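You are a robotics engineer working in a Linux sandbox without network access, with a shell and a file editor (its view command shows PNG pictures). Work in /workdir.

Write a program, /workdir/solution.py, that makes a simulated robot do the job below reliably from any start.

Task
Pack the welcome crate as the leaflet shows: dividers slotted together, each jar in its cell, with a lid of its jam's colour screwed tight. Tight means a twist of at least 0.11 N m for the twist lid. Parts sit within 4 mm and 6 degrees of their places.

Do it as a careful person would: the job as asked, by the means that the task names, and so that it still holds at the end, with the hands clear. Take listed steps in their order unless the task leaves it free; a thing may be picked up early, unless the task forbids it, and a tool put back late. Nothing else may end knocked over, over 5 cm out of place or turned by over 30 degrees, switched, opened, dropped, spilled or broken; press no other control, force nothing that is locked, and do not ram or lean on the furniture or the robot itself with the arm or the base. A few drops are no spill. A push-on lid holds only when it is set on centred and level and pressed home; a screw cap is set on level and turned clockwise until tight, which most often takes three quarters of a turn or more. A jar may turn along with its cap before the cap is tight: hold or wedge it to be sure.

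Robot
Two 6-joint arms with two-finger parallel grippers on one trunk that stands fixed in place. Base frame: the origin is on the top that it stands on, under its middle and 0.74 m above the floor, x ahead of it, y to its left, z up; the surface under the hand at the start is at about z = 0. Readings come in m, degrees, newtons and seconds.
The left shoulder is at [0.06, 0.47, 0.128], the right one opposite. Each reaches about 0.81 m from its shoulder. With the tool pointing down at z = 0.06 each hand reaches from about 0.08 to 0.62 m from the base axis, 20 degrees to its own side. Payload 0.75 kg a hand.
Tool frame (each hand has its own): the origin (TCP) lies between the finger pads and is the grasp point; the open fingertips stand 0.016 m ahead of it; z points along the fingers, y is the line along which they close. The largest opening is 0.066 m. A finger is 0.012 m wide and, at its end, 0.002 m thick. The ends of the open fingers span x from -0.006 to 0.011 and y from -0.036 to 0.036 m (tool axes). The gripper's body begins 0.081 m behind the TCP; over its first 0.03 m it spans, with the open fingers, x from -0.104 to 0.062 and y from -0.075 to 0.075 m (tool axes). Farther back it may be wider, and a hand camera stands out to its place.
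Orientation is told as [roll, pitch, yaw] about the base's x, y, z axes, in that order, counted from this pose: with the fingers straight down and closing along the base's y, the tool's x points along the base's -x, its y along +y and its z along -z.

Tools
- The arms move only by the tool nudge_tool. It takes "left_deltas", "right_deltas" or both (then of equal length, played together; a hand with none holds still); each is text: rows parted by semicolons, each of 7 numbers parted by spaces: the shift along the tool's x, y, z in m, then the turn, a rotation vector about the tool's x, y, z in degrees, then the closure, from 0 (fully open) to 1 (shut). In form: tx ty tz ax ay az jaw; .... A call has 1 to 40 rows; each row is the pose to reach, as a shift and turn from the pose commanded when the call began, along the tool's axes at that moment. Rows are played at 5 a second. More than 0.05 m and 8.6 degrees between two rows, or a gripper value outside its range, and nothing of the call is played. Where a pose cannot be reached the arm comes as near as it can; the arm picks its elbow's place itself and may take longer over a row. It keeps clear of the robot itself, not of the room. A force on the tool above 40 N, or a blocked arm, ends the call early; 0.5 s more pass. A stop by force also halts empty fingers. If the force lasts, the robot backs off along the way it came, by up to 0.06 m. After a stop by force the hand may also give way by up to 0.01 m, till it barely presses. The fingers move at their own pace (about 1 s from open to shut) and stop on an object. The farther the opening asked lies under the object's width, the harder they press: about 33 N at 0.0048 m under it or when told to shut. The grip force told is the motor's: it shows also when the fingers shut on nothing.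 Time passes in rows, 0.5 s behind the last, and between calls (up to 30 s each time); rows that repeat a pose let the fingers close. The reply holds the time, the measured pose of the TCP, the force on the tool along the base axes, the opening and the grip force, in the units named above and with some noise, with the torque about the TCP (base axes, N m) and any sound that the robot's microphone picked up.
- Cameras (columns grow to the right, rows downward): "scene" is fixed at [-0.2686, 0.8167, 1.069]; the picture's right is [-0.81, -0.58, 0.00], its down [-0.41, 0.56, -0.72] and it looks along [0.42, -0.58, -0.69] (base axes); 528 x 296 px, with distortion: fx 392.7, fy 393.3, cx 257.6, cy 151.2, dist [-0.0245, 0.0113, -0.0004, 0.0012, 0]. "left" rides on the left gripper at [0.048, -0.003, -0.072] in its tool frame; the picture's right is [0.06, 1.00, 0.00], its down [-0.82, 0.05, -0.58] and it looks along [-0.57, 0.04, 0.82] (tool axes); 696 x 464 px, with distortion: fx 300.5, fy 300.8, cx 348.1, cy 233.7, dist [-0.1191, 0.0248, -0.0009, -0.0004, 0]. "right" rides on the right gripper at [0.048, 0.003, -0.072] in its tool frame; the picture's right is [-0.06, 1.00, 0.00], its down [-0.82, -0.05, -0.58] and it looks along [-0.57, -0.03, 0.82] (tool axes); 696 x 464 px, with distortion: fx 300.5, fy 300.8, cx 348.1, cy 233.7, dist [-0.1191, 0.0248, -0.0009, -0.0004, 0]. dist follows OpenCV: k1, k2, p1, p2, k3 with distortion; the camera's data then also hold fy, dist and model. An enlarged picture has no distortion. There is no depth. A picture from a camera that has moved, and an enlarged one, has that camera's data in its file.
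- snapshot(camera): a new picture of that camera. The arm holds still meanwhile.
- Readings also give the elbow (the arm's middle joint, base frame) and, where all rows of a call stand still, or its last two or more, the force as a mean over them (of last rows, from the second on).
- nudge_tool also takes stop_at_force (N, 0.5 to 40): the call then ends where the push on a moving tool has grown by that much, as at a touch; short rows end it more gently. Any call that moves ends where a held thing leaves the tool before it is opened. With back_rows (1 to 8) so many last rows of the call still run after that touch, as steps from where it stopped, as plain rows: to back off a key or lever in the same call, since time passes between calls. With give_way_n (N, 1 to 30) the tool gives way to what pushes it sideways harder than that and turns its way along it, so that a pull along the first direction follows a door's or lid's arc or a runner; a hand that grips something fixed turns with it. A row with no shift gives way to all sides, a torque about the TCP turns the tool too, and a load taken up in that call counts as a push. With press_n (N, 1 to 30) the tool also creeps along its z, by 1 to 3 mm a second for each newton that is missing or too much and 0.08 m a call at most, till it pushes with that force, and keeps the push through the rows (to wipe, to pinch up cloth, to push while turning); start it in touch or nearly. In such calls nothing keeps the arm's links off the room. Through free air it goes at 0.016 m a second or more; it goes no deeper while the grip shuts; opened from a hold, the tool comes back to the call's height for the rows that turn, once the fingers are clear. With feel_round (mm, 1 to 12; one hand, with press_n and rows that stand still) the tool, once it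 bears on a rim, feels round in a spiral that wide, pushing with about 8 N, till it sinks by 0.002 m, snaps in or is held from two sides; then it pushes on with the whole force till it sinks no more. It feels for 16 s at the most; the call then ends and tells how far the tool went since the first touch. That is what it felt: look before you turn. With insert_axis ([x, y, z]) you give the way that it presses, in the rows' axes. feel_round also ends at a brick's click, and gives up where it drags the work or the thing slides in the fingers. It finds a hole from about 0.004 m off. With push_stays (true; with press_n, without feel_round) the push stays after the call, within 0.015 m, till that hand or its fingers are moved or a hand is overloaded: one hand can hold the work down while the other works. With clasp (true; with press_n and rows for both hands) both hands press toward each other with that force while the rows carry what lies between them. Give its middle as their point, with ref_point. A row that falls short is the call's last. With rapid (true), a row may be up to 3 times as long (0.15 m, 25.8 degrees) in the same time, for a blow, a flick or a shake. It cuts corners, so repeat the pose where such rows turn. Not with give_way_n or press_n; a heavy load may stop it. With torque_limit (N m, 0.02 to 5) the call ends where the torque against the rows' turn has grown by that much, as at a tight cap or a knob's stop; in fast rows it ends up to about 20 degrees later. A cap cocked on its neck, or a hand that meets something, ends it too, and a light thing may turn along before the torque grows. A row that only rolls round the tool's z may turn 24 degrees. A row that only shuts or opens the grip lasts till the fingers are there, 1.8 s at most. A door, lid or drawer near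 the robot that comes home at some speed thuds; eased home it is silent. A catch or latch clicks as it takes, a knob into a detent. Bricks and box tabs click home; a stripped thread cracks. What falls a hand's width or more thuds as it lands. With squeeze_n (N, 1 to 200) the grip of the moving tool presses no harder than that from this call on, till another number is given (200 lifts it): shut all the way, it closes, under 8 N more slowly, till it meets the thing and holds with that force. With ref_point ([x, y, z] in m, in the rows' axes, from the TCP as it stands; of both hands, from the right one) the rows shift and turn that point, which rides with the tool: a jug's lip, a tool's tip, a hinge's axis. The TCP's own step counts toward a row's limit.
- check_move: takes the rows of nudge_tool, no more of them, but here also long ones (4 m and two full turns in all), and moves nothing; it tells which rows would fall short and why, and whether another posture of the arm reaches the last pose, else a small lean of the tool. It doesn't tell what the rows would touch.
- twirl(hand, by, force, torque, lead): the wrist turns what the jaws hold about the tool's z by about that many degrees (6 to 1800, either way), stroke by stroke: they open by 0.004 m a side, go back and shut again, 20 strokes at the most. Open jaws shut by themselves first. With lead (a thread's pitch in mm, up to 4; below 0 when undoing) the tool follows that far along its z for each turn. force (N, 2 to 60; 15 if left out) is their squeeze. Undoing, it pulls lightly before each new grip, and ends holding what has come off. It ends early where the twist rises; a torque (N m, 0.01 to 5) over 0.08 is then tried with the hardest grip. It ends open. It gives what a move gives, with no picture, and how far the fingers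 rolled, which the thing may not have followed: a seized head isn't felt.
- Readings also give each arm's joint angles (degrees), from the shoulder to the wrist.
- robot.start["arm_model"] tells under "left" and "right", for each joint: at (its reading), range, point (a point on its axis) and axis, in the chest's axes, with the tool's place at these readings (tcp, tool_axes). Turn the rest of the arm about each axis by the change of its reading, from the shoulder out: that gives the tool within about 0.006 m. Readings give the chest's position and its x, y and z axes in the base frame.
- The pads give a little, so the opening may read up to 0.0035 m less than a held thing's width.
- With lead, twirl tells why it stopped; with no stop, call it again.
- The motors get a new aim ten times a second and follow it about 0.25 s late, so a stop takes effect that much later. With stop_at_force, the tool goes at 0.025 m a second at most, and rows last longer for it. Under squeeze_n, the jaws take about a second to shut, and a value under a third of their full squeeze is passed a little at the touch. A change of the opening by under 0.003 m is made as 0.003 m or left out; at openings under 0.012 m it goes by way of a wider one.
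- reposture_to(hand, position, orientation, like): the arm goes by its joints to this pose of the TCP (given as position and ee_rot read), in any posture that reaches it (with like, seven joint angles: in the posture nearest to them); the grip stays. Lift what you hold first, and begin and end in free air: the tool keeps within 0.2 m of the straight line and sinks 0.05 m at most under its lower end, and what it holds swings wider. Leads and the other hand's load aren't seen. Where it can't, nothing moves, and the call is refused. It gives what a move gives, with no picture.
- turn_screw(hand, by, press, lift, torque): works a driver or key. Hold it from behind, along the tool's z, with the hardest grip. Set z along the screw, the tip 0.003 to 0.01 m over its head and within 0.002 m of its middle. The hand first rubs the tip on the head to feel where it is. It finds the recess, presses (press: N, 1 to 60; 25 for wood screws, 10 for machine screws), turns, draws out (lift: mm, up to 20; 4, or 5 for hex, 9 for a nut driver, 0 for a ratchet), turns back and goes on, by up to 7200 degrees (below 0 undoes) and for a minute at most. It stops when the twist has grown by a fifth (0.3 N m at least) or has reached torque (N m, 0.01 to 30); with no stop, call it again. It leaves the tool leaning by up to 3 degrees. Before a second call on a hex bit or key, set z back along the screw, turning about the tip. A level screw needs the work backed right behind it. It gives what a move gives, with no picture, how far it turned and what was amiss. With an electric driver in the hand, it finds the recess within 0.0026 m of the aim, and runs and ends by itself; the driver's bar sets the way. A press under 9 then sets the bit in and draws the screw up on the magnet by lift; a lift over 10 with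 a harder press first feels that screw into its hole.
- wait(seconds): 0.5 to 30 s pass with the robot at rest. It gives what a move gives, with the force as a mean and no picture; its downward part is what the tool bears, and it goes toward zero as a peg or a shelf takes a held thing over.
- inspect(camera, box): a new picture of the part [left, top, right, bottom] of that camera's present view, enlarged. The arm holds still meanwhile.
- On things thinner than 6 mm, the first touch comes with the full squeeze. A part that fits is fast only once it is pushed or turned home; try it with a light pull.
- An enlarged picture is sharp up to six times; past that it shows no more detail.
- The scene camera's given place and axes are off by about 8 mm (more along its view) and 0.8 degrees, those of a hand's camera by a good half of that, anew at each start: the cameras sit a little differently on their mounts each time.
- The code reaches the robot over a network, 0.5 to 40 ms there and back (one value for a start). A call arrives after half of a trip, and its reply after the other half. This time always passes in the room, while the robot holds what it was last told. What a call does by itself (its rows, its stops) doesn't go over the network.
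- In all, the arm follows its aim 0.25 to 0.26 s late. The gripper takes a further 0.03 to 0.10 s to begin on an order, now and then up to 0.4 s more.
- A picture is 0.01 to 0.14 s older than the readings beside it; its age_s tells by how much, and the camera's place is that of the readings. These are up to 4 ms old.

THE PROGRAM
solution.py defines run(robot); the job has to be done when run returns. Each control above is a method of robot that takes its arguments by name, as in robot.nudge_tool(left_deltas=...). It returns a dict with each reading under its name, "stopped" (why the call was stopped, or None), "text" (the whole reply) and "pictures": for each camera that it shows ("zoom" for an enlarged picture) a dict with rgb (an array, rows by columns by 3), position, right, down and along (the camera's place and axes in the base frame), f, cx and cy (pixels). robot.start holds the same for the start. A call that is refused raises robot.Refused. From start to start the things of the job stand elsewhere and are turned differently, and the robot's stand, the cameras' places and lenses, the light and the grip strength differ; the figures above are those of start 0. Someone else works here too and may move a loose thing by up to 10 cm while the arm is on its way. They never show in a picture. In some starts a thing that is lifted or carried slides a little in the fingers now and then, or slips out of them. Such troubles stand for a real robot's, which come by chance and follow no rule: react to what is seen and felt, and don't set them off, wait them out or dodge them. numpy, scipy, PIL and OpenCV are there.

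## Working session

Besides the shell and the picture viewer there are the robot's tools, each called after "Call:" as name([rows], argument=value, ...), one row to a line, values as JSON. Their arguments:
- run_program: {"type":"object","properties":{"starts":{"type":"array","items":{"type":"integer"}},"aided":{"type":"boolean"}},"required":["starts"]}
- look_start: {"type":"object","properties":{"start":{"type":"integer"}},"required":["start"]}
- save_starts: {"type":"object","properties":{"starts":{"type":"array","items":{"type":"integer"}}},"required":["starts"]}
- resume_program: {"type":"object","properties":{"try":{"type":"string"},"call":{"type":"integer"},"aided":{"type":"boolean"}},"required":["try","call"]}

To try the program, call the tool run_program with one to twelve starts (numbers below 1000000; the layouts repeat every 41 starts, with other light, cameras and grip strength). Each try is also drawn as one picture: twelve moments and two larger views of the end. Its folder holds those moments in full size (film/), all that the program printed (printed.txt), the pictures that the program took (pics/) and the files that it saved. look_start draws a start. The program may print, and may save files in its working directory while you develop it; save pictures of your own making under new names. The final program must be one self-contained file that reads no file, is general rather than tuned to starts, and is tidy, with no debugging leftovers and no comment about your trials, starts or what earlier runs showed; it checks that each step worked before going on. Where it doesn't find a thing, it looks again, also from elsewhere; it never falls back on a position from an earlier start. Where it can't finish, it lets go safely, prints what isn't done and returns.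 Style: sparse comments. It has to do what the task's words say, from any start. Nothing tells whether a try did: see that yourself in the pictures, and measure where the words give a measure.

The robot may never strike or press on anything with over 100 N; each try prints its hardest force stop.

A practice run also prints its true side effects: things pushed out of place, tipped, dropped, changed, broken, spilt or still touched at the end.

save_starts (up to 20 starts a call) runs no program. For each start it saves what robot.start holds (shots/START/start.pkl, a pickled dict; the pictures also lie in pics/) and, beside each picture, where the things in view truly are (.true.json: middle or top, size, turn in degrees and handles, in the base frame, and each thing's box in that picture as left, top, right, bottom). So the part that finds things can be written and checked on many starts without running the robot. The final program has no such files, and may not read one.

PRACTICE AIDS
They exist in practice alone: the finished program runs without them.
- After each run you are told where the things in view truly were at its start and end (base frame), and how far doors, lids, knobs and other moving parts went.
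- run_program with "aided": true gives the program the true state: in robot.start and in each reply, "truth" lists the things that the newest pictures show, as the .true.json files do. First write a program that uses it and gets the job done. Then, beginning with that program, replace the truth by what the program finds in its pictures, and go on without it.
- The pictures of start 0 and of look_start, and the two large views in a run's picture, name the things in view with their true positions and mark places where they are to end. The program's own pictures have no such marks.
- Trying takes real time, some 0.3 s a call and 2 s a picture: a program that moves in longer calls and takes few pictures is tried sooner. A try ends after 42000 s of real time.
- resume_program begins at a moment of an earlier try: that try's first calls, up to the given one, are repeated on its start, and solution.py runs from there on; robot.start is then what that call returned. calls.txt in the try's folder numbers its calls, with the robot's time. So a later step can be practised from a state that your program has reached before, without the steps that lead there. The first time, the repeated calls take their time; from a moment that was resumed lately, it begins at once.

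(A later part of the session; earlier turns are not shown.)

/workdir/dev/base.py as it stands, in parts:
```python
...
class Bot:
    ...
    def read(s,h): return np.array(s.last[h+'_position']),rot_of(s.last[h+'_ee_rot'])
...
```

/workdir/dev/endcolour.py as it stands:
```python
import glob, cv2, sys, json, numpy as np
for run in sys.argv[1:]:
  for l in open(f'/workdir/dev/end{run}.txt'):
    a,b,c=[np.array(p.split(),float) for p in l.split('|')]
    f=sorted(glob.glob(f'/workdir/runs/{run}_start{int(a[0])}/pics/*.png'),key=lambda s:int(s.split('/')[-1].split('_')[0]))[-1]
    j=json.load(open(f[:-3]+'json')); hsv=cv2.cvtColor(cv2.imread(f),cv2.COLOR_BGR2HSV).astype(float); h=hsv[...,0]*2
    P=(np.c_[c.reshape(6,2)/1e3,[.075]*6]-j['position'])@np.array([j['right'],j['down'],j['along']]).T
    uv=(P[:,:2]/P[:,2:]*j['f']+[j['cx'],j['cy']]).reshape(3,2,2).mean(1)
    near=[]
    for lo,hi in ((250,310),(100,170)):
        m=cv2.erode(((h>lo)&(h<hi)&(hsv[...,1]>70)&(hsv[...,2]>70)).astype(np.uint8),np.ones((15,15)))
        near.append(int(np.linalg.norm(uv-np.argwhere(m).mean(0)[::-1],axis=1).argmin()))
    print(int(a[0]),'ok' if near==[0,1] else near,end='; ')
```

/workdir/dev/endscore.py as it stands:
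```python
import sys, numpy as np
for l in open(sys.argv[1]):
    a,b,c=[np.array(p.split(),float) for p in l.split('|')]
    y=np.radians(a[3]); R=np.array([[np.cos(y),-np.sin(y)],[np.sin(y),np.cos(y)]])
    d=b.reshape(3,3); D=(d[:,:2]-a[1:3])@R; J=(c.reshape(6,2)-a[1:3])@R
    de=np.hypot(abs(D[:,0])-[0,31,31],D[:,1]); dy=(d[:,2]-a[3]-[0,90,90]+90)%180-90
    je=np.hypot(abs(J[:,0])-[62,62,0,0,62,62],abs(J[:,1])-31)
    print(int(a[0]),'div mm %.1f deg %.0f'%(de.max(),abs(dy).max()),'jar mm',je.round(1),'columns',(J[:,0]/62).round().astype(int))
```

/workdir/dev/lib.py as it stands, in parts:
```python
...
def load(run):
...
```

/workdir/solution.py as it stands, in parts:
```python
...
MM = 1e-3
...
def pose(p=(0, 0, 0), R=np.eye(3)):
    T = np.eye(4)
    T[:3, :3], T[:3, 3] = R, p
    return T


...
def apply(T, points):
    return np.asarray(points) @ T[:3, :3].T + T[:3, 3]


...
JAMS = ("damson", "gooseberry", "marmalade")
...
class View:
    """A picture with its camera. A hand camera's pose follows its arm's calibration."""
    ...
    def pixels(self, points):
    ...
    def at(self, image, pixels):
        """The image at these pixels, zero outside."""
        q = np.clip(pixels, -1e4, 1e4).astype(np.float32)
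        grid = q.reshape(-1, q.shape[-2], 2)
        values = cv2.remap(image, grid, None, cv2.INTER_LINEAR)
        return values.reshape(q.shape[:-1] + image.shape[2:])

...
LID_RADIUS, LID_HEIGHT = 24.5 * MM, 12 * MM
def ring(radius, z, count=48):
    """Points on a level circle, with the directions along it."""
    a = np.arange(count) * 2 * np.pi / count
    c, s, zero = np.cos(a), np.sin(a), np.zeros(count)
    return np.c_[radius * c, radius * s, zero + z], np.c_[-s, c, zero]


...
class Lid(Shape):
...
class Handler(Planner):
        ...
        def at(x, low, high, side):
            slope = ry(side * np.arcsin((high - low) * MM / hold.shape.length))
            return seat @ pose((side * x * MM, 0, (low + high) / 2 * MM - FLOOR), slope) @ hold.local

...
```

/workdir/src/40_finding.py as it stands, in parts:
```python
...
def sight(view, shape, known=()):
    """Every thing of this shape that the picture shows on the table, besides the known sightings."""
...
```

```bash
cd /workdir && cat > dev/end055.txt <<'E'
186 248 -7 -50 | 248 -7 -50 228 16 -140 268 -31 -140 | 183 18 232 59 272 14 223 -28 264 -75 311 -36
187 317 -49 -3 | 317 -49 177 348 -51 -93 286 -47 -92 | 383 -21 378 -84 315 -82 318 -18 254 -77 256 -14
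188 256 -12 -163 | 256 -12 -163 285 -3 -72 226 -22 -73 | 305 37 325 -25 245 19 264 -41 204 -61 188 1
189 320 -14 -168 | 320 -13 -168 350 -7 -77 290 -20 -79 | 375 29 385 -31 313 17 326 -45 264 -55 252 4
190 260 -41 -117 | 260 -41 -118 274 -14 -27 246 -69 -28 | 260 27 315 0 287 -55 232 -27 258 -112 205 -80
191 318 -29 -103 | 318 -29 -103 311 -59 166 324 1 -13 | 335 -97 273 -81 286 -23 347 -37 300 39 360 26
192 199 -122 16 | 199 -122 16 228 -113 -74 169 -131 -73 | 267 -134 250 -75 190 -92 206 -150 130 -110 149 -168
E
python dev/endscore.py dev/end055.txt; python dev/endcolour.py 055; echo
ls runs/055_start193/pics/*.png | sed 's/.*\///' | sort -n | tail -52 | tr '\n' ' '
```

```text
186 div mm 0.8 deg 0 jar mm [2.9 1.4 1.1 1.6 0.6 1.6] columns [-1 -1  0  0  1  1]
187 div mm 0.4 deg 1 jar mm [2.5 1.1 2.1 0.6 0.6 1.1] columns [ 1  1  0  0 -1 -1]
188 div mm 1.0 deg 1 jar mm [1.7 1.6 2.4 1.2 2.2 1.5] columns [-1 -1  0  0  1  1]
189 div mm 1.0 deg 1 jar mm [0.8 2.1 0.9 0.8 2.9 1.1] columns [-1 -1  0  0  1  1]
190 div mm 0.6 deg 1 jar mm [1.4 0.8 0.6 0.4 2.2 2.3] columns [-1 -1  0  0  1  1]
191 div mm 1.0 deg 1 jar mm [1.  1.7 2.  1.6 1.8 2.7] columns [ 1  1  0  0 -1 -1]
192 div mm 0.9 deg 1 jar mm [0.7 0.1 0.5 2.4 1.1 1.4] columns [ 1  1  0  0 -1 -1]
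186 ok; 187 ok; 188 ok; 189 ok; 190 ok; 191 ok; 192 ok; 
415_left.png 418_left.png 422_left.png 437_left.png 450_left.png 456_left.png 462_left.png 466_left.png 481_left.png 493_left.png 499_left.png 502_left.png 506_left.png 519_left.png 534_left.png 540_left.png 548_right.png 552_right.png 561_right.png 565_right.png 596_right.png 603_left.png 607_left.png 619_left.png 623_left.png 654_left.png 661_right.png 665_right.png 676_right.png 682_right.png 685_right.png 689_right.png 699_right.png 702_right.png 711_right.png 716_right.png 729_right.png 733_right.png 742_right.png 748_right.png 757_right.png 762_right.png 771_right.png 776_right.png 791_right.png 795_right.png 805_right.png 809_right.png 820_right.png 824_right.png 833_right.png 839_right.png 
```

View /workdir/runs/055_start193/film.png

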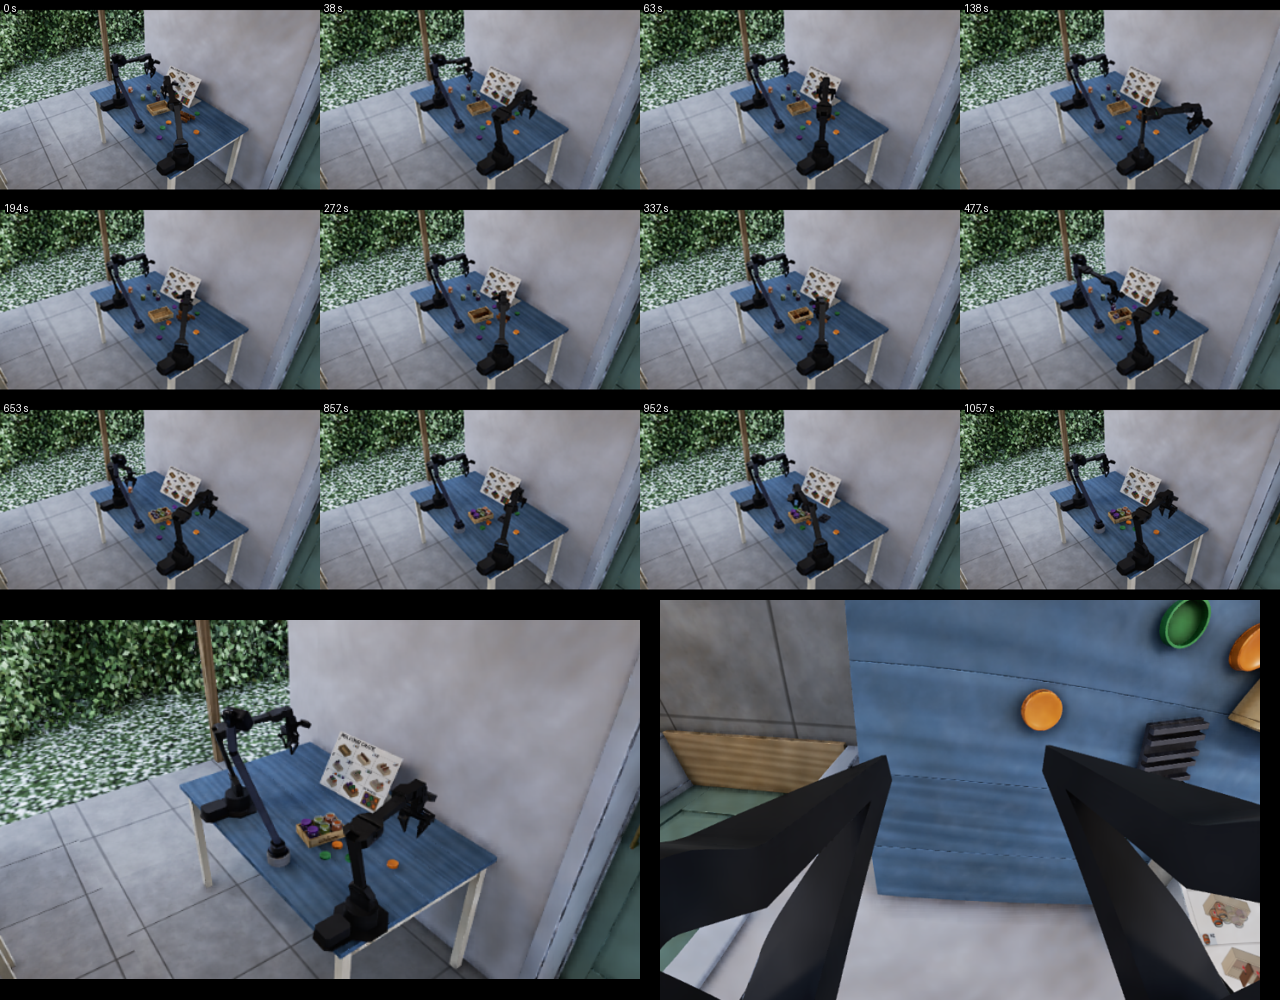

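```bash
cd /workdir; python - <<'E'
import cv2, numpy as np
T=[]
for n in '661 665 676 682 685 689 699 702 711'.split():
    im=cv2.imread(f'runs/055_start193/pics/{n}_right.png'); im=im[0:330,130:570].copy() if n!='682' else cv2.resize(im,(440,330)); cv2.putText(im,n,(5,22),0,.7,(255,255,255),2); T.append(im)
cv2.imwrite('view/m.png',np.vstack([np.hstack(T[i:i+3]) for i in (0,3,6)]))
E
```

```text
(no output)
```

View /workdir/view/m.png

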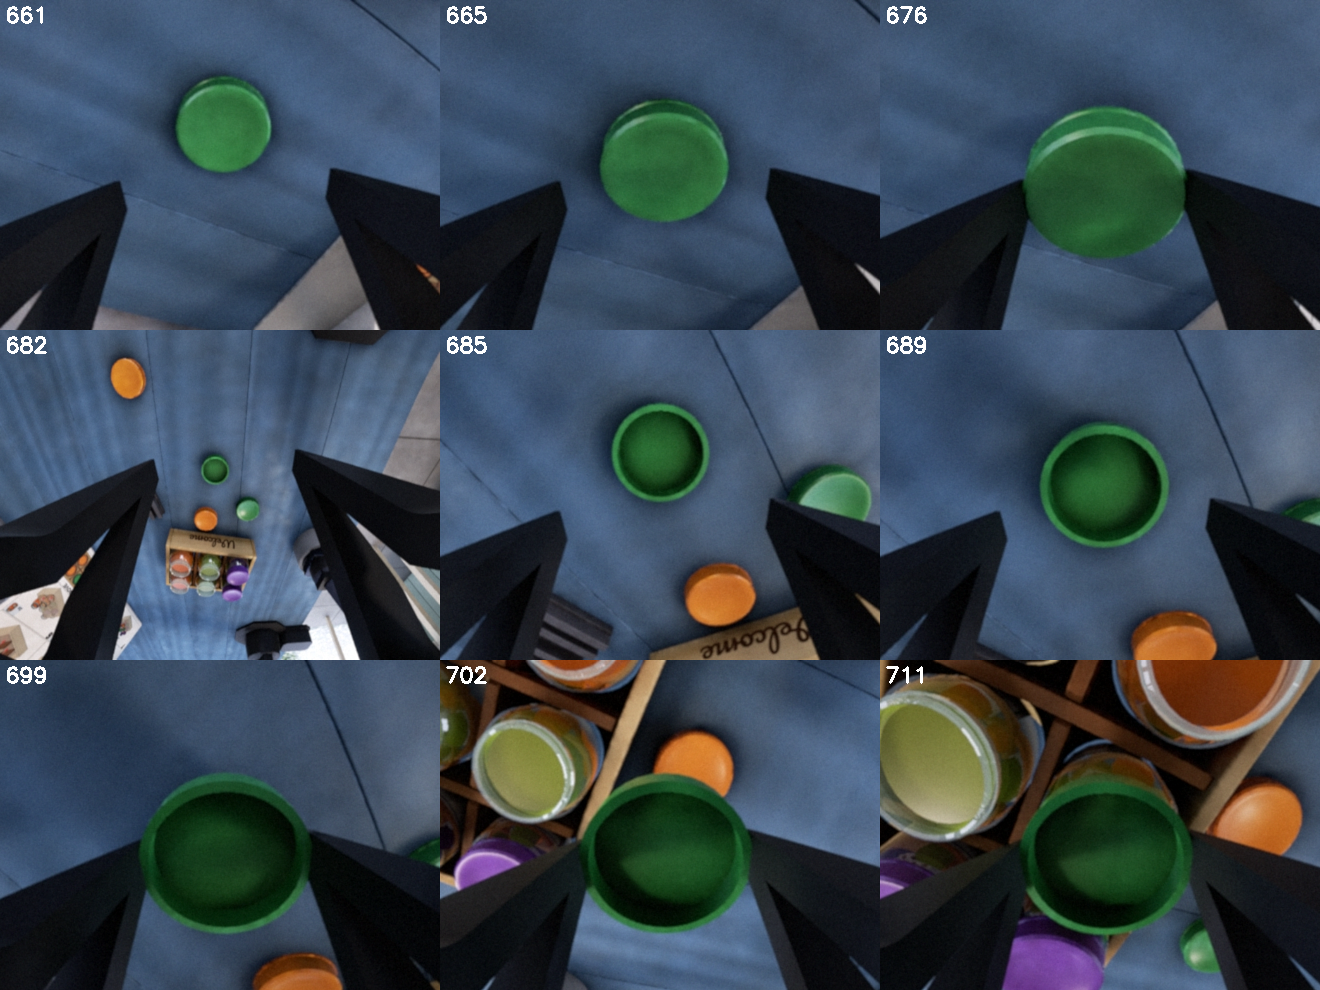

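```bash
cd /workdir && cat src/60_worker.py | grep -v "#D$"; sed -n '/^class Lid/,/^class Pack/p' src/30_shapes.py; sed -n '/^class Grasp/,/def placements/p' src/65_plan.py
```

```text
# ---------------------------------------------------------------- moving and looking

TRAVEL_HEIGHT, OVERVIEW_HEIGHT = 0.175, 0.2
# Postures of the right arm, mirrored for the left: heading, reach, roll, lean, height.
PARK = (10, .28, 0, 0, .26)
SURVEY = ((10, .25, -110, 0, .28), (20, .33, -45, 12, .3), (45, .36, 0, 8, .3), (60, .36, 35, 0, .26),
          (45, .38, 80, 0, .3), (45, .3, 150, 0, .3))
SEARCH = list(product(range(-45, 91, 15), (.24, .36, .48), range(-150, 151, 50), (0, 18), (.25,)))


def posture(arm, heading, reach, roll, lean, height):
    place = arm.shoulder * [1, 1, 0] + rz(arm.side * heading * DEG) @ [reach, 0, height]
    return pose(place, hand_down(arm.side * (heading + roll) * DEG, lean * DEG))


def shows_gone(view, thing):
    spots = apply(thing.pose, ring(0.012, thing.shape.level, 12)[0])
    return view.shows(spots, view.clear).all() and view.likeness("table", view.pixels(spots)).min() > 0.8


class Worker:
    """Moves one hand at a time over the table and keeps track of what its camera sees."""

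    def __init__(self, robot):
        self.link = Link(robot)
        self.arms = [Arm(self.link, name) for name in ("left", "right")]
        self.world = World(self.arms)
        self.room = Room(self.world)
        self.contents, self.stock = Crate(), Rack({1: LONG, 0: SHORT, -1: SHORT})
        self.parked = set()
        self.sample_view = {arm: View(robot.start["pictures"][arm.name], arm) for arm in self.arms}

    @property
    def crate(self):
        return self.only("crate")

    def only(self, kind):
        if not self.world.of(kind):
            raise Trouble(f"the {kind} is not in sight")
        return self.world.of(kind)[0]

    def shapes(self):
        shapes = [self.contents] + [kind(jam) for kind in (Jar, Lid) for jam in JAMS]
        return shapes + [self.stock] * bool(self.stock.holds)

    def gap(self, poses, points, ignore=()):
        return self.room.gaps(np.concatenate([apply(T, points) for T in poses]), ignore).min()

    def route(self, arm, goal):
        """A way to goal: up, across clear of everything, and down."""
        start = arm.hand
        if apart(start, goal) < 0.012 and norm(difference(goal, start)[3:]) < 8 * DEG:
            return line(start, goal)
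        up, down = (arm.rising(T, TRAVEL_HEIGHT - T[2, 3]) for T in (start, goal))
        first, last = up[-1], down[-1]
        points = np.r_[hand_points(arm.width), arm.carried]

        def inner(T):
            place = arm.shoulder * [1, 1, 0] + rz(arm.heading(T[:3, 3])) @ [0.3, 0, 0.22]
            return pose(place, T[:3, :3] if arm.held_width else hand_down(yaw_and_swing(T[:3, :3])[0]))

        needed = min(0.025, self.gap([first, last], points) - 2 * MM)
        for stops in ([first, last], [first, inner(first), last], [first, inner(last), last],
                      [first, inner(first), inner(last), last]):
            across = [arm.within_reach(T) for a, b in zip(stops, stops[1:]) for T in arm.arc(a, b)]
            if min(map(arm.margin, across)) > -DEG and self.gap(across, points) > needed:
                break
        return up + across + down[-2::-1] + [goal]

    def swing(self, arm):
        """The lean that the hand has to keep for its load to stay upright."""
        return turn(yaw_and_swing(arm.hand[:3, :3])[1]) if arm.held_width else np.eye(3)

    def free_arms(self):
        return [arm for arm in self.arms if not arm.held_width]

    def make_way_for(self, arm):
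        for other in self.arms:
            if other is not arm:
                self.park(other)

    def travel(self, arm, goal):
        self.make_way_for(arm)
        self.parked.discard(arm)
        self.go(arm, goal)

    def go(self, arm, goal):
        for _ in range(3):
            if arm.adrift:
                arm.follow(arm.rising(arm.hand, 0.16 - arm.hand[2, 3]))
                arm.resync()
            if arm.follow(self.route(arm, goal)) and norm(difference(goal, arm.hand)[:3]) < 0.012:
                return
            arm.adrift = True
        raise Trouble(f"the {arm.name} arm could not get to {np.round(goal[:3, 3], 2)}")

    def park(self, arm):
        if arm not in self.parked:
            T = posture(arm, *PARK)
            self.go(arm, pose(T[:3, 3], rz(yaw_of(T @ pose(R=DOWN))) @ self.swing(arm) @ DOWN))
            arm.resync()
            self.parked.add(arm)

    def picture(self, arm):
        """A picture taken with the arm at rest."""
        for _ in range(4):
            before = arm.hand
            self.link.call("wait", seconds=0.5)
            if norm(difference(arm.hand, before) * [1, 1, 1, .2, .2, .2]) < 0.5 * MM:
                break
        return View(self.link.call("snapshot", camera=arm.name)["pictures"][arm.name], arm)

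    def survey(self):
        views = []
        for arm in self.arms:
            arm.resync()
            self.park(arm)
        for arm in self.arms:
            for entry in SURVEY:
                self.travel(arm, posture(arm, *entry))
                views.append(self.picture(arm))
            if not self.world.see_fingers(arm, views[-len(SURVEY):]):
                print(f"The {arm.name} camera shows its fingers badly.")
        self.world.adjust()
        for gate, rounds in ((0.065, 5), (0.025, 4)):
            self.world.things, self.world.slopes = [], {}
            for view in views:
                view.refresh()
                for sighting in sight_all(view, self.shapes()):
                    self.world.add(sighting, gate)
            self.world.adjust(rounds)
        self.world.drop_doubles()
        for view in views:
            view.refresh()
            self.room.take_in(view)
        self.room.find_leaflet()

    def search(self, missing):
        """Look where the table is least known, until nothing is missing."""
        for number in range(24):
            if not missing():
                return
            if number == 12:
                self.room.forget(np.zeros(2), np.inf, 1)
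            worth = cv2.blur(self.room.worth_a_look(), (3, 3))[::3, ::3]
            wanted = worth.max(-1) > worth.max() / 1000
            spots, worth = GRID[::3, ::3][wanted] + EZ * 0.02, worth[wanted]
            options = []
            for arm, entry in product(self.free_arms(), SEARCH) if len(spots) else ():
                T = posture(arm, *entry)
                if arm.margin(T) > 3 * DEG:
                    view = self.sample_view[arm].moved_to(T)
                    shown = view.shows(spots) & in_range(view, spots, *WELL_SEEN)
                    options.append((worth[shown, quarter_seen_from(view, spots[shown])].sum(), arm, T))
            for _, arm, T in sorted(options, key=lambda option: -option[0]):
                if self.gap([T], hand_points(OPEN)) > 0.04:
                    arm.jaw = 0.0
                    self.travel(arm, T)
                    self.notice(self.picture(arm), missing())
                    break

    def notice(self, view, missing):
        """Take in the things that the picture shows, and forget those that are gone."""
        self.room.take_in(view)
        shapes = [shape for shape in self.shapes() if not shape.period or shape.kind in missing]
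        shapes += [TippedJar(jam) for jam in JAMS if f"{jam} jar" in missing]
        for sighting in sight_all(view, shapes):
            middle = apply(sighting.pose, EZ * sighting.shape.level)
            others = self.world.of("crate") + self.world.of("jar") * isinstance(sighting.shape, TippedJar)
            if (view.shows([middle], view.clear)[0] and self.room.from_leaflet(middle * [1, 1, 0]) > -0.01
                    and all(from_thing(middle * [1, 1, 0], other) > 0 for other in others)):
                self.world.add(sighting, 0.015)
        for thing in self.world.of("jar") + self.world.of("lid"):
            if in_range(view, thing.place, *WELL_SEEN) and shows_gone(view, thing):
                self.lose(thing)
        self.world.drop_doubles()
        self.world.adjust(1)

    def lose(self, thing):
        self.world.retire(thing)
        self.room.forget(thing.place, 0.15, 30)

    def unhidden(self, view, thing):
        """The part of the picture in which nothing known stands before the thing."""
        mask = view.clear.copy()
        jars = [t.pose for t in self.world.of("jar") if t is not thing]
        if thing.kind == "crate":
            jars += [thing.pose @ flat(*cell, 0, FLOOR) for cell in self.contents.jars]
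        for T in jars if thing.shape.period else ():
            outline = apply(T, np.r_[ring(0.029, 0.04, 16)[0], ring(0.029, 0.07, 16)[0]])
            if ((outline - view.eye) @ view.camera[:3, 2]).min() > 0.02:
                view.fill(mask, outline, 0)
        return mask

    def measure(self, view, thing, guess=None):
        """Where the picture shows a known thing, or None."""
        guess = thing.pose if guess is None else guess
        clear = self.unhidden(view, thing)
        sighting = Sighting(view, thing.shape, guess, NEARBY, 9 * MM, clear=clear)
        if sighting.agrees < thing.shape.agreement:
            others = [t for t in self.world.of(thing.kind) if t is not thing]
            found = [s.pose for s in sight(view, thing.shape) if apart(s.pose, guess) < 0.14
                     and all(apart(s.pose, t.pose) > 0.02 for t in others)]
            if not found:
                return None
            guess = thing.like(min(found, key=lambda T: apart(T, guess)))
            sighting = Sighting(view, thing.shape, guess, NEARBY, 4 * MM, clear=clear)
            if sighting.agrees < thing.shape.agreement:
                return None
        miss = thing.miss(sighting.pose)
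        if norm(miss[:2]) > 5 * MM or abs(miss[5]) > 2 * DEG:
            self.world.move(thing, thing.like(sighting.pose))
        thing.sightings.append(sighting)
        self.world.adjust(1)
        view.refresh()
        return thing.like(view.camera @ sighting.relative)

    def overview_poses(self, arm, thing):
        """Poses that put a whole end or side of the thing at the top of the picture, best first."""
        options = []
        for quarter in range(4):
            yaw = yaw_of(thing.pose) + quarter * np.pi / 2
            R = rz(yaw) @ self.swing(arm) @ DOWN
            edge = thing.place - rz(yaw)[:, 0] * thing.shape.high[quarter % 2] + EZ * thing.shape.level
            spot = edge - R @ [0.042, 0, 0]
            wanted = pose(spot + R[:, 2] * (OVERVIEW_HEIGHT - spot[2]) / R[2, 2], R)
            T = arm.within_reach(wanted)
            if arm.margin(T) > 0 and self.gap([T], np.r_[hand_points(arm.width), arm.carried]) > 0.02:
                options.append((apart(T, wanted) * 25 + abs(arm.joints_for(T)[5]) / 2 - quarter % 2, T))
        return [T for _, T in sorted(options, key=lambda option: option[0])]

    def overview(self, arm, thing, choice=0):
        """Look at the whole thing from above: the picture and where it shows the thing."""
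        for _ in range(2):
            before, poses = thing.pose, self.overview_poses(arm, thing)
            for T in (poses[choice:] + poses[:choice])[:3]:
                self.travel(arm, T)
                view = self.picture(arm)
                found = self.measure(view, thing)
                if found is not None:
                    break
            else:
                self.lose(thing)
                raise Trouble(f"the {thing.kind} is no longer where it was")
            if apart(found, before) < 0.03:
                break
        return view, found
class Lid(Shape):
    kind, ground, level, size, grain, period = "lid", "table", 8 * MM, 45 * MM, 1 * MM, 0
    inward, outward, least = (2, 5, 10, 16), (3, 5, 7), 0.7
    low, high = np.array([[-20, -20, 0], [20, 20, 12]]) * MM

    def __init__(self, colour):
        self.colour = self.edge = colour
        self.edges = joined(ring(r * MM, z * MM) for r, z in ((24.55, 0.3), (24.3, 11.2), (23.4, 12)))

    def outline(self, eye):
        return silhouette(*self.edges, self.edges[0], eye)


class PackedLid(Lid):
class Grasp:
    """A way to take a thing: the arm, and its hand's pose in the thing's frame."""

    def __init__(self, arm, point, yaw, lean, opening, pad=2 * MM, cant=0):
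        R = rx(cant * DEG) @ hand_down(yaw, lean * DEG)
        self.arm, self.point, self.lean, self.opening = arm, point, lean, opening
        self.local = self.planned = pose(point - R @ [pad, 0, PINCH], R)
        self.cost, self.shape, self.cell, self.relay, self.knocks = abs(lean) / 5, None, None, False, 0


def in_slot(slot):
    return flat(0, slot * RACK_PITCH, 0, RACK_FLOOR)


def bulk(shape):
    """Points that cover a thing, in its own frame."""
    if shape.period:
        return np.r_[corners(shape.low, shape.high), box_edges(shape.low, shape.high, 0.012)[0]]
    return np.r_[ring(JAR_RADIUS, 0, 16)[0], ring(JAR_RADIUS, shape.high[2], 16)[0]]


def wrist_over(point, height):
    return np.asarray(point) * [1, 1, 0] + EZ * (height + HAND)


def strain(slack):
    """The cost of working with so little of the arm's reach to spare."""
    return 1000 * (slack < 4 * MM) + 3 * np.clip(1 - slack / 0.04, 0, 1)


def stretch(arm, T):
    """The cost of fine work at T: a nearly straight arm moves in jerks and misreads forces."""
    return 26 * np.clip(1 - arm.slack(backed(T, HAND)[:3, 3]) / 0.03, 0, 1)


class Planner(Worker):
    """Chooses among the ways to take, carry and set down things."""

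    def __init__(self, robot):
        super().__init__(robot)
        self.hold, self.tried = None, []

    def rate(self, arm, T, points, ignore, rise):
        """The cost of having the hand at T and rising from there; inf if it cannot."""
        margin = min(arm.margin(T), arm.margin(raised(T, rise)))
        if margin < DEG or apply(T, points)[:, 2].min() < -0.5 * MM:
            return np.inf
        gap = self.gap([T, raised(T, 0.03), backed(T, 0.04)], points, ignore)
        if gap < 1.5 * MM:
            return np.inf
        repeats = sum(apart(T, P) < 0.02 and norm(difference(T, P)[3:]) < 40 * DEG for P in self.tried)
        return (max(12 - gap / MM, 0) + max(2 - margin / (10 * DEG), 0) + abs(arm.joints_for(T)[5]) / 2
                + 4 * repeats)

    def allowed(self, arm, poses):
        """Near the robot's own body, ask it whether the hand may go through these poses."""
        points = np.concatenate([apply(T, hand_points(OPEN)) for T in poses])
        if self.room.from_robot(points).min() > 0.05:
            return True
        self.make_way_for(arm)
        return arm.may_follow(self.route(arm, poses[0]) + poses)

    def rated(self, grasps, T, thing, rise):
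        for grasp in grasps:
            grasp.cost += self.rate(grasp.arm, T @ grasp.local, hand_points(grasp.opening), [thing], rise)
        return sorted((g for g in grasps if np.isfinite(g.cost)), key=lambda g: g.cost)

    def divider_grasps(self, slot):
        """The hand is canted out of the divider's plane only as far as it takes to reach it."""
        rack = self.only("rack")
        for cants in ((0,), (2.5, -2.5), (5, -5)):
            grasps = []
            for arm, yaw, lean, cant in product(self.free_arms(), (0, np.pi), (0, 10, -10, 20, -20), cants):
                offset = 0.048 if self.stock.holds[slot] == LONG else 0.029 if lean else 0.022
                for along in [offset, -offset] + [0] * (self.stock.holds[slot] == LONG):
                    point = np.array([along, 0, 0.019 + abs(lean) * 0.12 * MM])
                    grasps.append(Grasp(arm, point, yaw, lean, 0.026, cant=cant))
                    grasps[-1].cost += abs(along) * 80
            grasps = self.rated(grasps, rack.pose @ in_slot(slot), rack, 0.045)
            if grasps:
                break
        return grasps

    def round_grasps(self, thing):
        height, pad, leans = (0.0615, 2 * MM, 30) if thing.kind == "jar" else (0.0095, 0.5 * MM, 50)
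        grasps = [Grasp(arm, EZ * height, yaw, lean, 0.062, pad)
                  for arm, yaw, lean in product(self.free_arms(), YAWS, range(-leans, leans + 1, 10))]
        return self.rated(grasps, thing.pose, thing, 0.025)

    def tipped_grasp(self, thing):
        """A grasp that leans so far toward a lying jar's mouth that it can be stood up; else a plain one."""
        grasps = [Grasp(arm, EZ * JAR_RADIUS, yaw, side * lean, OPEN)
                  for arm, (yaw, side), lean in product(self.free_arms(), ((0, -1), (np.pi, 1)), (0, 35, 40, 45, 50))]
        for grasp in grasps:
            grasp.cost += 30 * (not grasp.lean) + 4 * (grasp.lean > 0)
        for grasp in self.rated(grasps, thing.pose, thing, 0.03):
            T, upright = thing.pose @ grasp.local, copy(grasp)
            upright.local = inverse(TippedJar.upright) @ grasp.local
            if ((not grasp.lean or self.spare_place(upright, Jar(thing.colour), self.arms, [thing])[0] is not None)
                    and self.allowed(grasp.arm, [backed(T, 0.06), T])):
                return grasp
        raise Trouble("no hand can get at the tipped jar")

    def packed_grasp(self, seat, way):
        """A grasp of the lid at seat in the crate, closing about along the way that it has to go."""
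        grasps = []
        for arm, yaw, lean in product(self.free_arms(), YAWS, (0, 10, -10)):
            grasps.append(Grasp(arm, EZ * 0.0095, yaw, lean, 0.055, 0.5 * MM))
            grasps[-1].cost += 4 * (unit(way) @ rz(yaw)[:2, 0]) ** 2
            grasps[-1].cost += stretch(arm, raised(self.crate.pose @ seat @ grasps[-1].local, 0.025))
        for grasp in self.rated(grasps, self.crate.pose @ seat, self.crate, 0.025)[:10]:
            T = self.crate.pose @ seat @ grasp.local
            if self.allowed(grasp.arm, [backed(T, 0.035), T]):
                return grasp
        raise Trouble("no hand can get at the jar")

    def placements(self, grasp, shape, T, ignore, rise):
```

```bash
cd /workdir && cmp solution.py bak/052/solution.py && diff -rq src bak/052; grep -n "^PINCH\|^NEARBY\|^YAWS\|PINCH =" src/*.py; sed -n '/^class Thing/,/def miss/p' src/50_world.py | head -24; sed -n '/^class Sighting/,/^def /p' src/40_finding.py | head -22
cat > dev/h1.py <<'E'
import sys, glob, json, cv2, numpy as np
exec(open('/workdir/bak/052/solution.py').read())
def ratios(view, T):
    light = [view.at(view.hsv, view.pixels(apply(T, ring(r * MM, LID_HEIGHT)[0])))[..., 2] for r in (23, 19.5)]
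    return np.percentile(light[0] / (light[1] + .01), [25, 50])
out = []
for d in sorted(glob.glob('/workdir/runs/05[2-5]_*')):
    for f in sorted(glob.glob(d + '/pics/*.json')):
        j = json.load(open(f))
        if 'scene' in f or int(f.split('/')[-1].split('_')[0]) < 480 or not .095 < j['position'][2] < .15: continue
        j['rgb'] = cv2.imread(f[:-4] + 'png')[..., ::-1]; v = View(j); v.clear = v.open; v.q = None
        for jam in JAMS:
            for s in sight(v, Lid(jam)):
                u = v.pixels(s.pose[:3, 3])
                if abs(u[0] - 348) < 45 and 90 < u[1] < 220: out.append((*ratios(v, s.pose), jam, f[14:-5]))
out.sort(); print(len(out))
for o in out[:2] + out[-8:]: print('%.2f %.2f %s %s' % o)
print('largest medians', np.round(sorted(o[1] for o in out)[-6:], 2))
E
timeout 560 python dev/h1.py
```

```text
Only in bak/052: solution.py
src/40_finding.py:6:NEARBY = np.array([8 * MM, 8 * MM, 1 * MM, 0.2 * DEG, 0.2 * DEG, 4 * DEG])
src/65_plan.py:8:PINCH = 12 * MM
src/65_plan.py:9:YAWS = np.arange(0, 360, 15) * DEG
class Thing:
    """Something that stands on the table, with the sightings of it at this place."""

    def __init__(self, shape, T):
        self.shape, self.pose, self.sightings = shape, flat(*T[:2, 3], yaw_of(T)), []
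        self.kind, self.colour = shape.kind, shape.colour
        self.anchor, self.missed = None, 0

    @property
    def place(self):
        return self.pose[:3, 3]

    def like(self, T):
        """A sighted pose, set level and turned to this thing's side of its symmetry."""
        return flat(*T[:2, 3], yaw_of(self.pose) - self.miss(T)[5])

    def miss(self, T):
class Sighting:
    """A shape fitted to the edges of one picture, starting from a guess with some spread."""

    def __init__(self, view, shape, guess, spread, reach, start=None, clear=None):
        self.shape, self.arm, self.q = shape, view.arm, view.q
        self.pose = guess if start is None else start
        self.seen, self.agrees, self.doubt = 0.0, 0.0, spread
        scale = view.focal[0] / norm(guess[:3, 3] - view.eye)
        reach = max(reach * scale, 3)
        mask = view.open if clear is None else view.open & clear
        for reach in [*np.geomspace(reach, 2.5, int(np.log2(reach)) + 1), 2.5]:
            if not self.find_edges(view, reach, mask):
                self.agrees = 0.0
                return
            for _ in range(3):
                J, miss = self.misses(view)
                weight = 1 / (1 + (miss / max(0.6, reach / 4)) ** 2) / PIXEL_NOISE ** 2
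                pull = difference(self.pose, guess) / spread ** 2
                normal = J.T @ (J * weight[:, None]) + np.diag(spread ** -2.0)
                self.pose = nudged(self.pose, -np.linalg.solve(normal, J.T @ (weight * miss) + pull))
        J, miss = self.misses(view)
        self.agrees = np.sum(np.abs(miss) < max(1.0, 0.5 * MM * scale)) / self.tried
270
0.59 0.97 gooseberry 054_start177/pics/721_right
0.64 0.98 gooseberry 052_start159/pics/692_right
0.94 1.00 damson 053_start166/pics/565_right
0.95 0.98 marmalade 052_start157/pics/872_right
0.95 0.99 marmalade 052_start159/pics/840_right
0.96 0.98 marmalade 052_start161/pics/871_right
0.96 1.00 gooseberry 054_start184/pics/838_right
0.97 1.10 damson 053_start169/pics/565_right
0.98 1.02 damson 055_start186/pics/531_right
1.94 2.20 gooseberry 055_start193/pics/689_right
largest medians [1.05 1.06 1.08 1.09 1.1  2.2 ]
```

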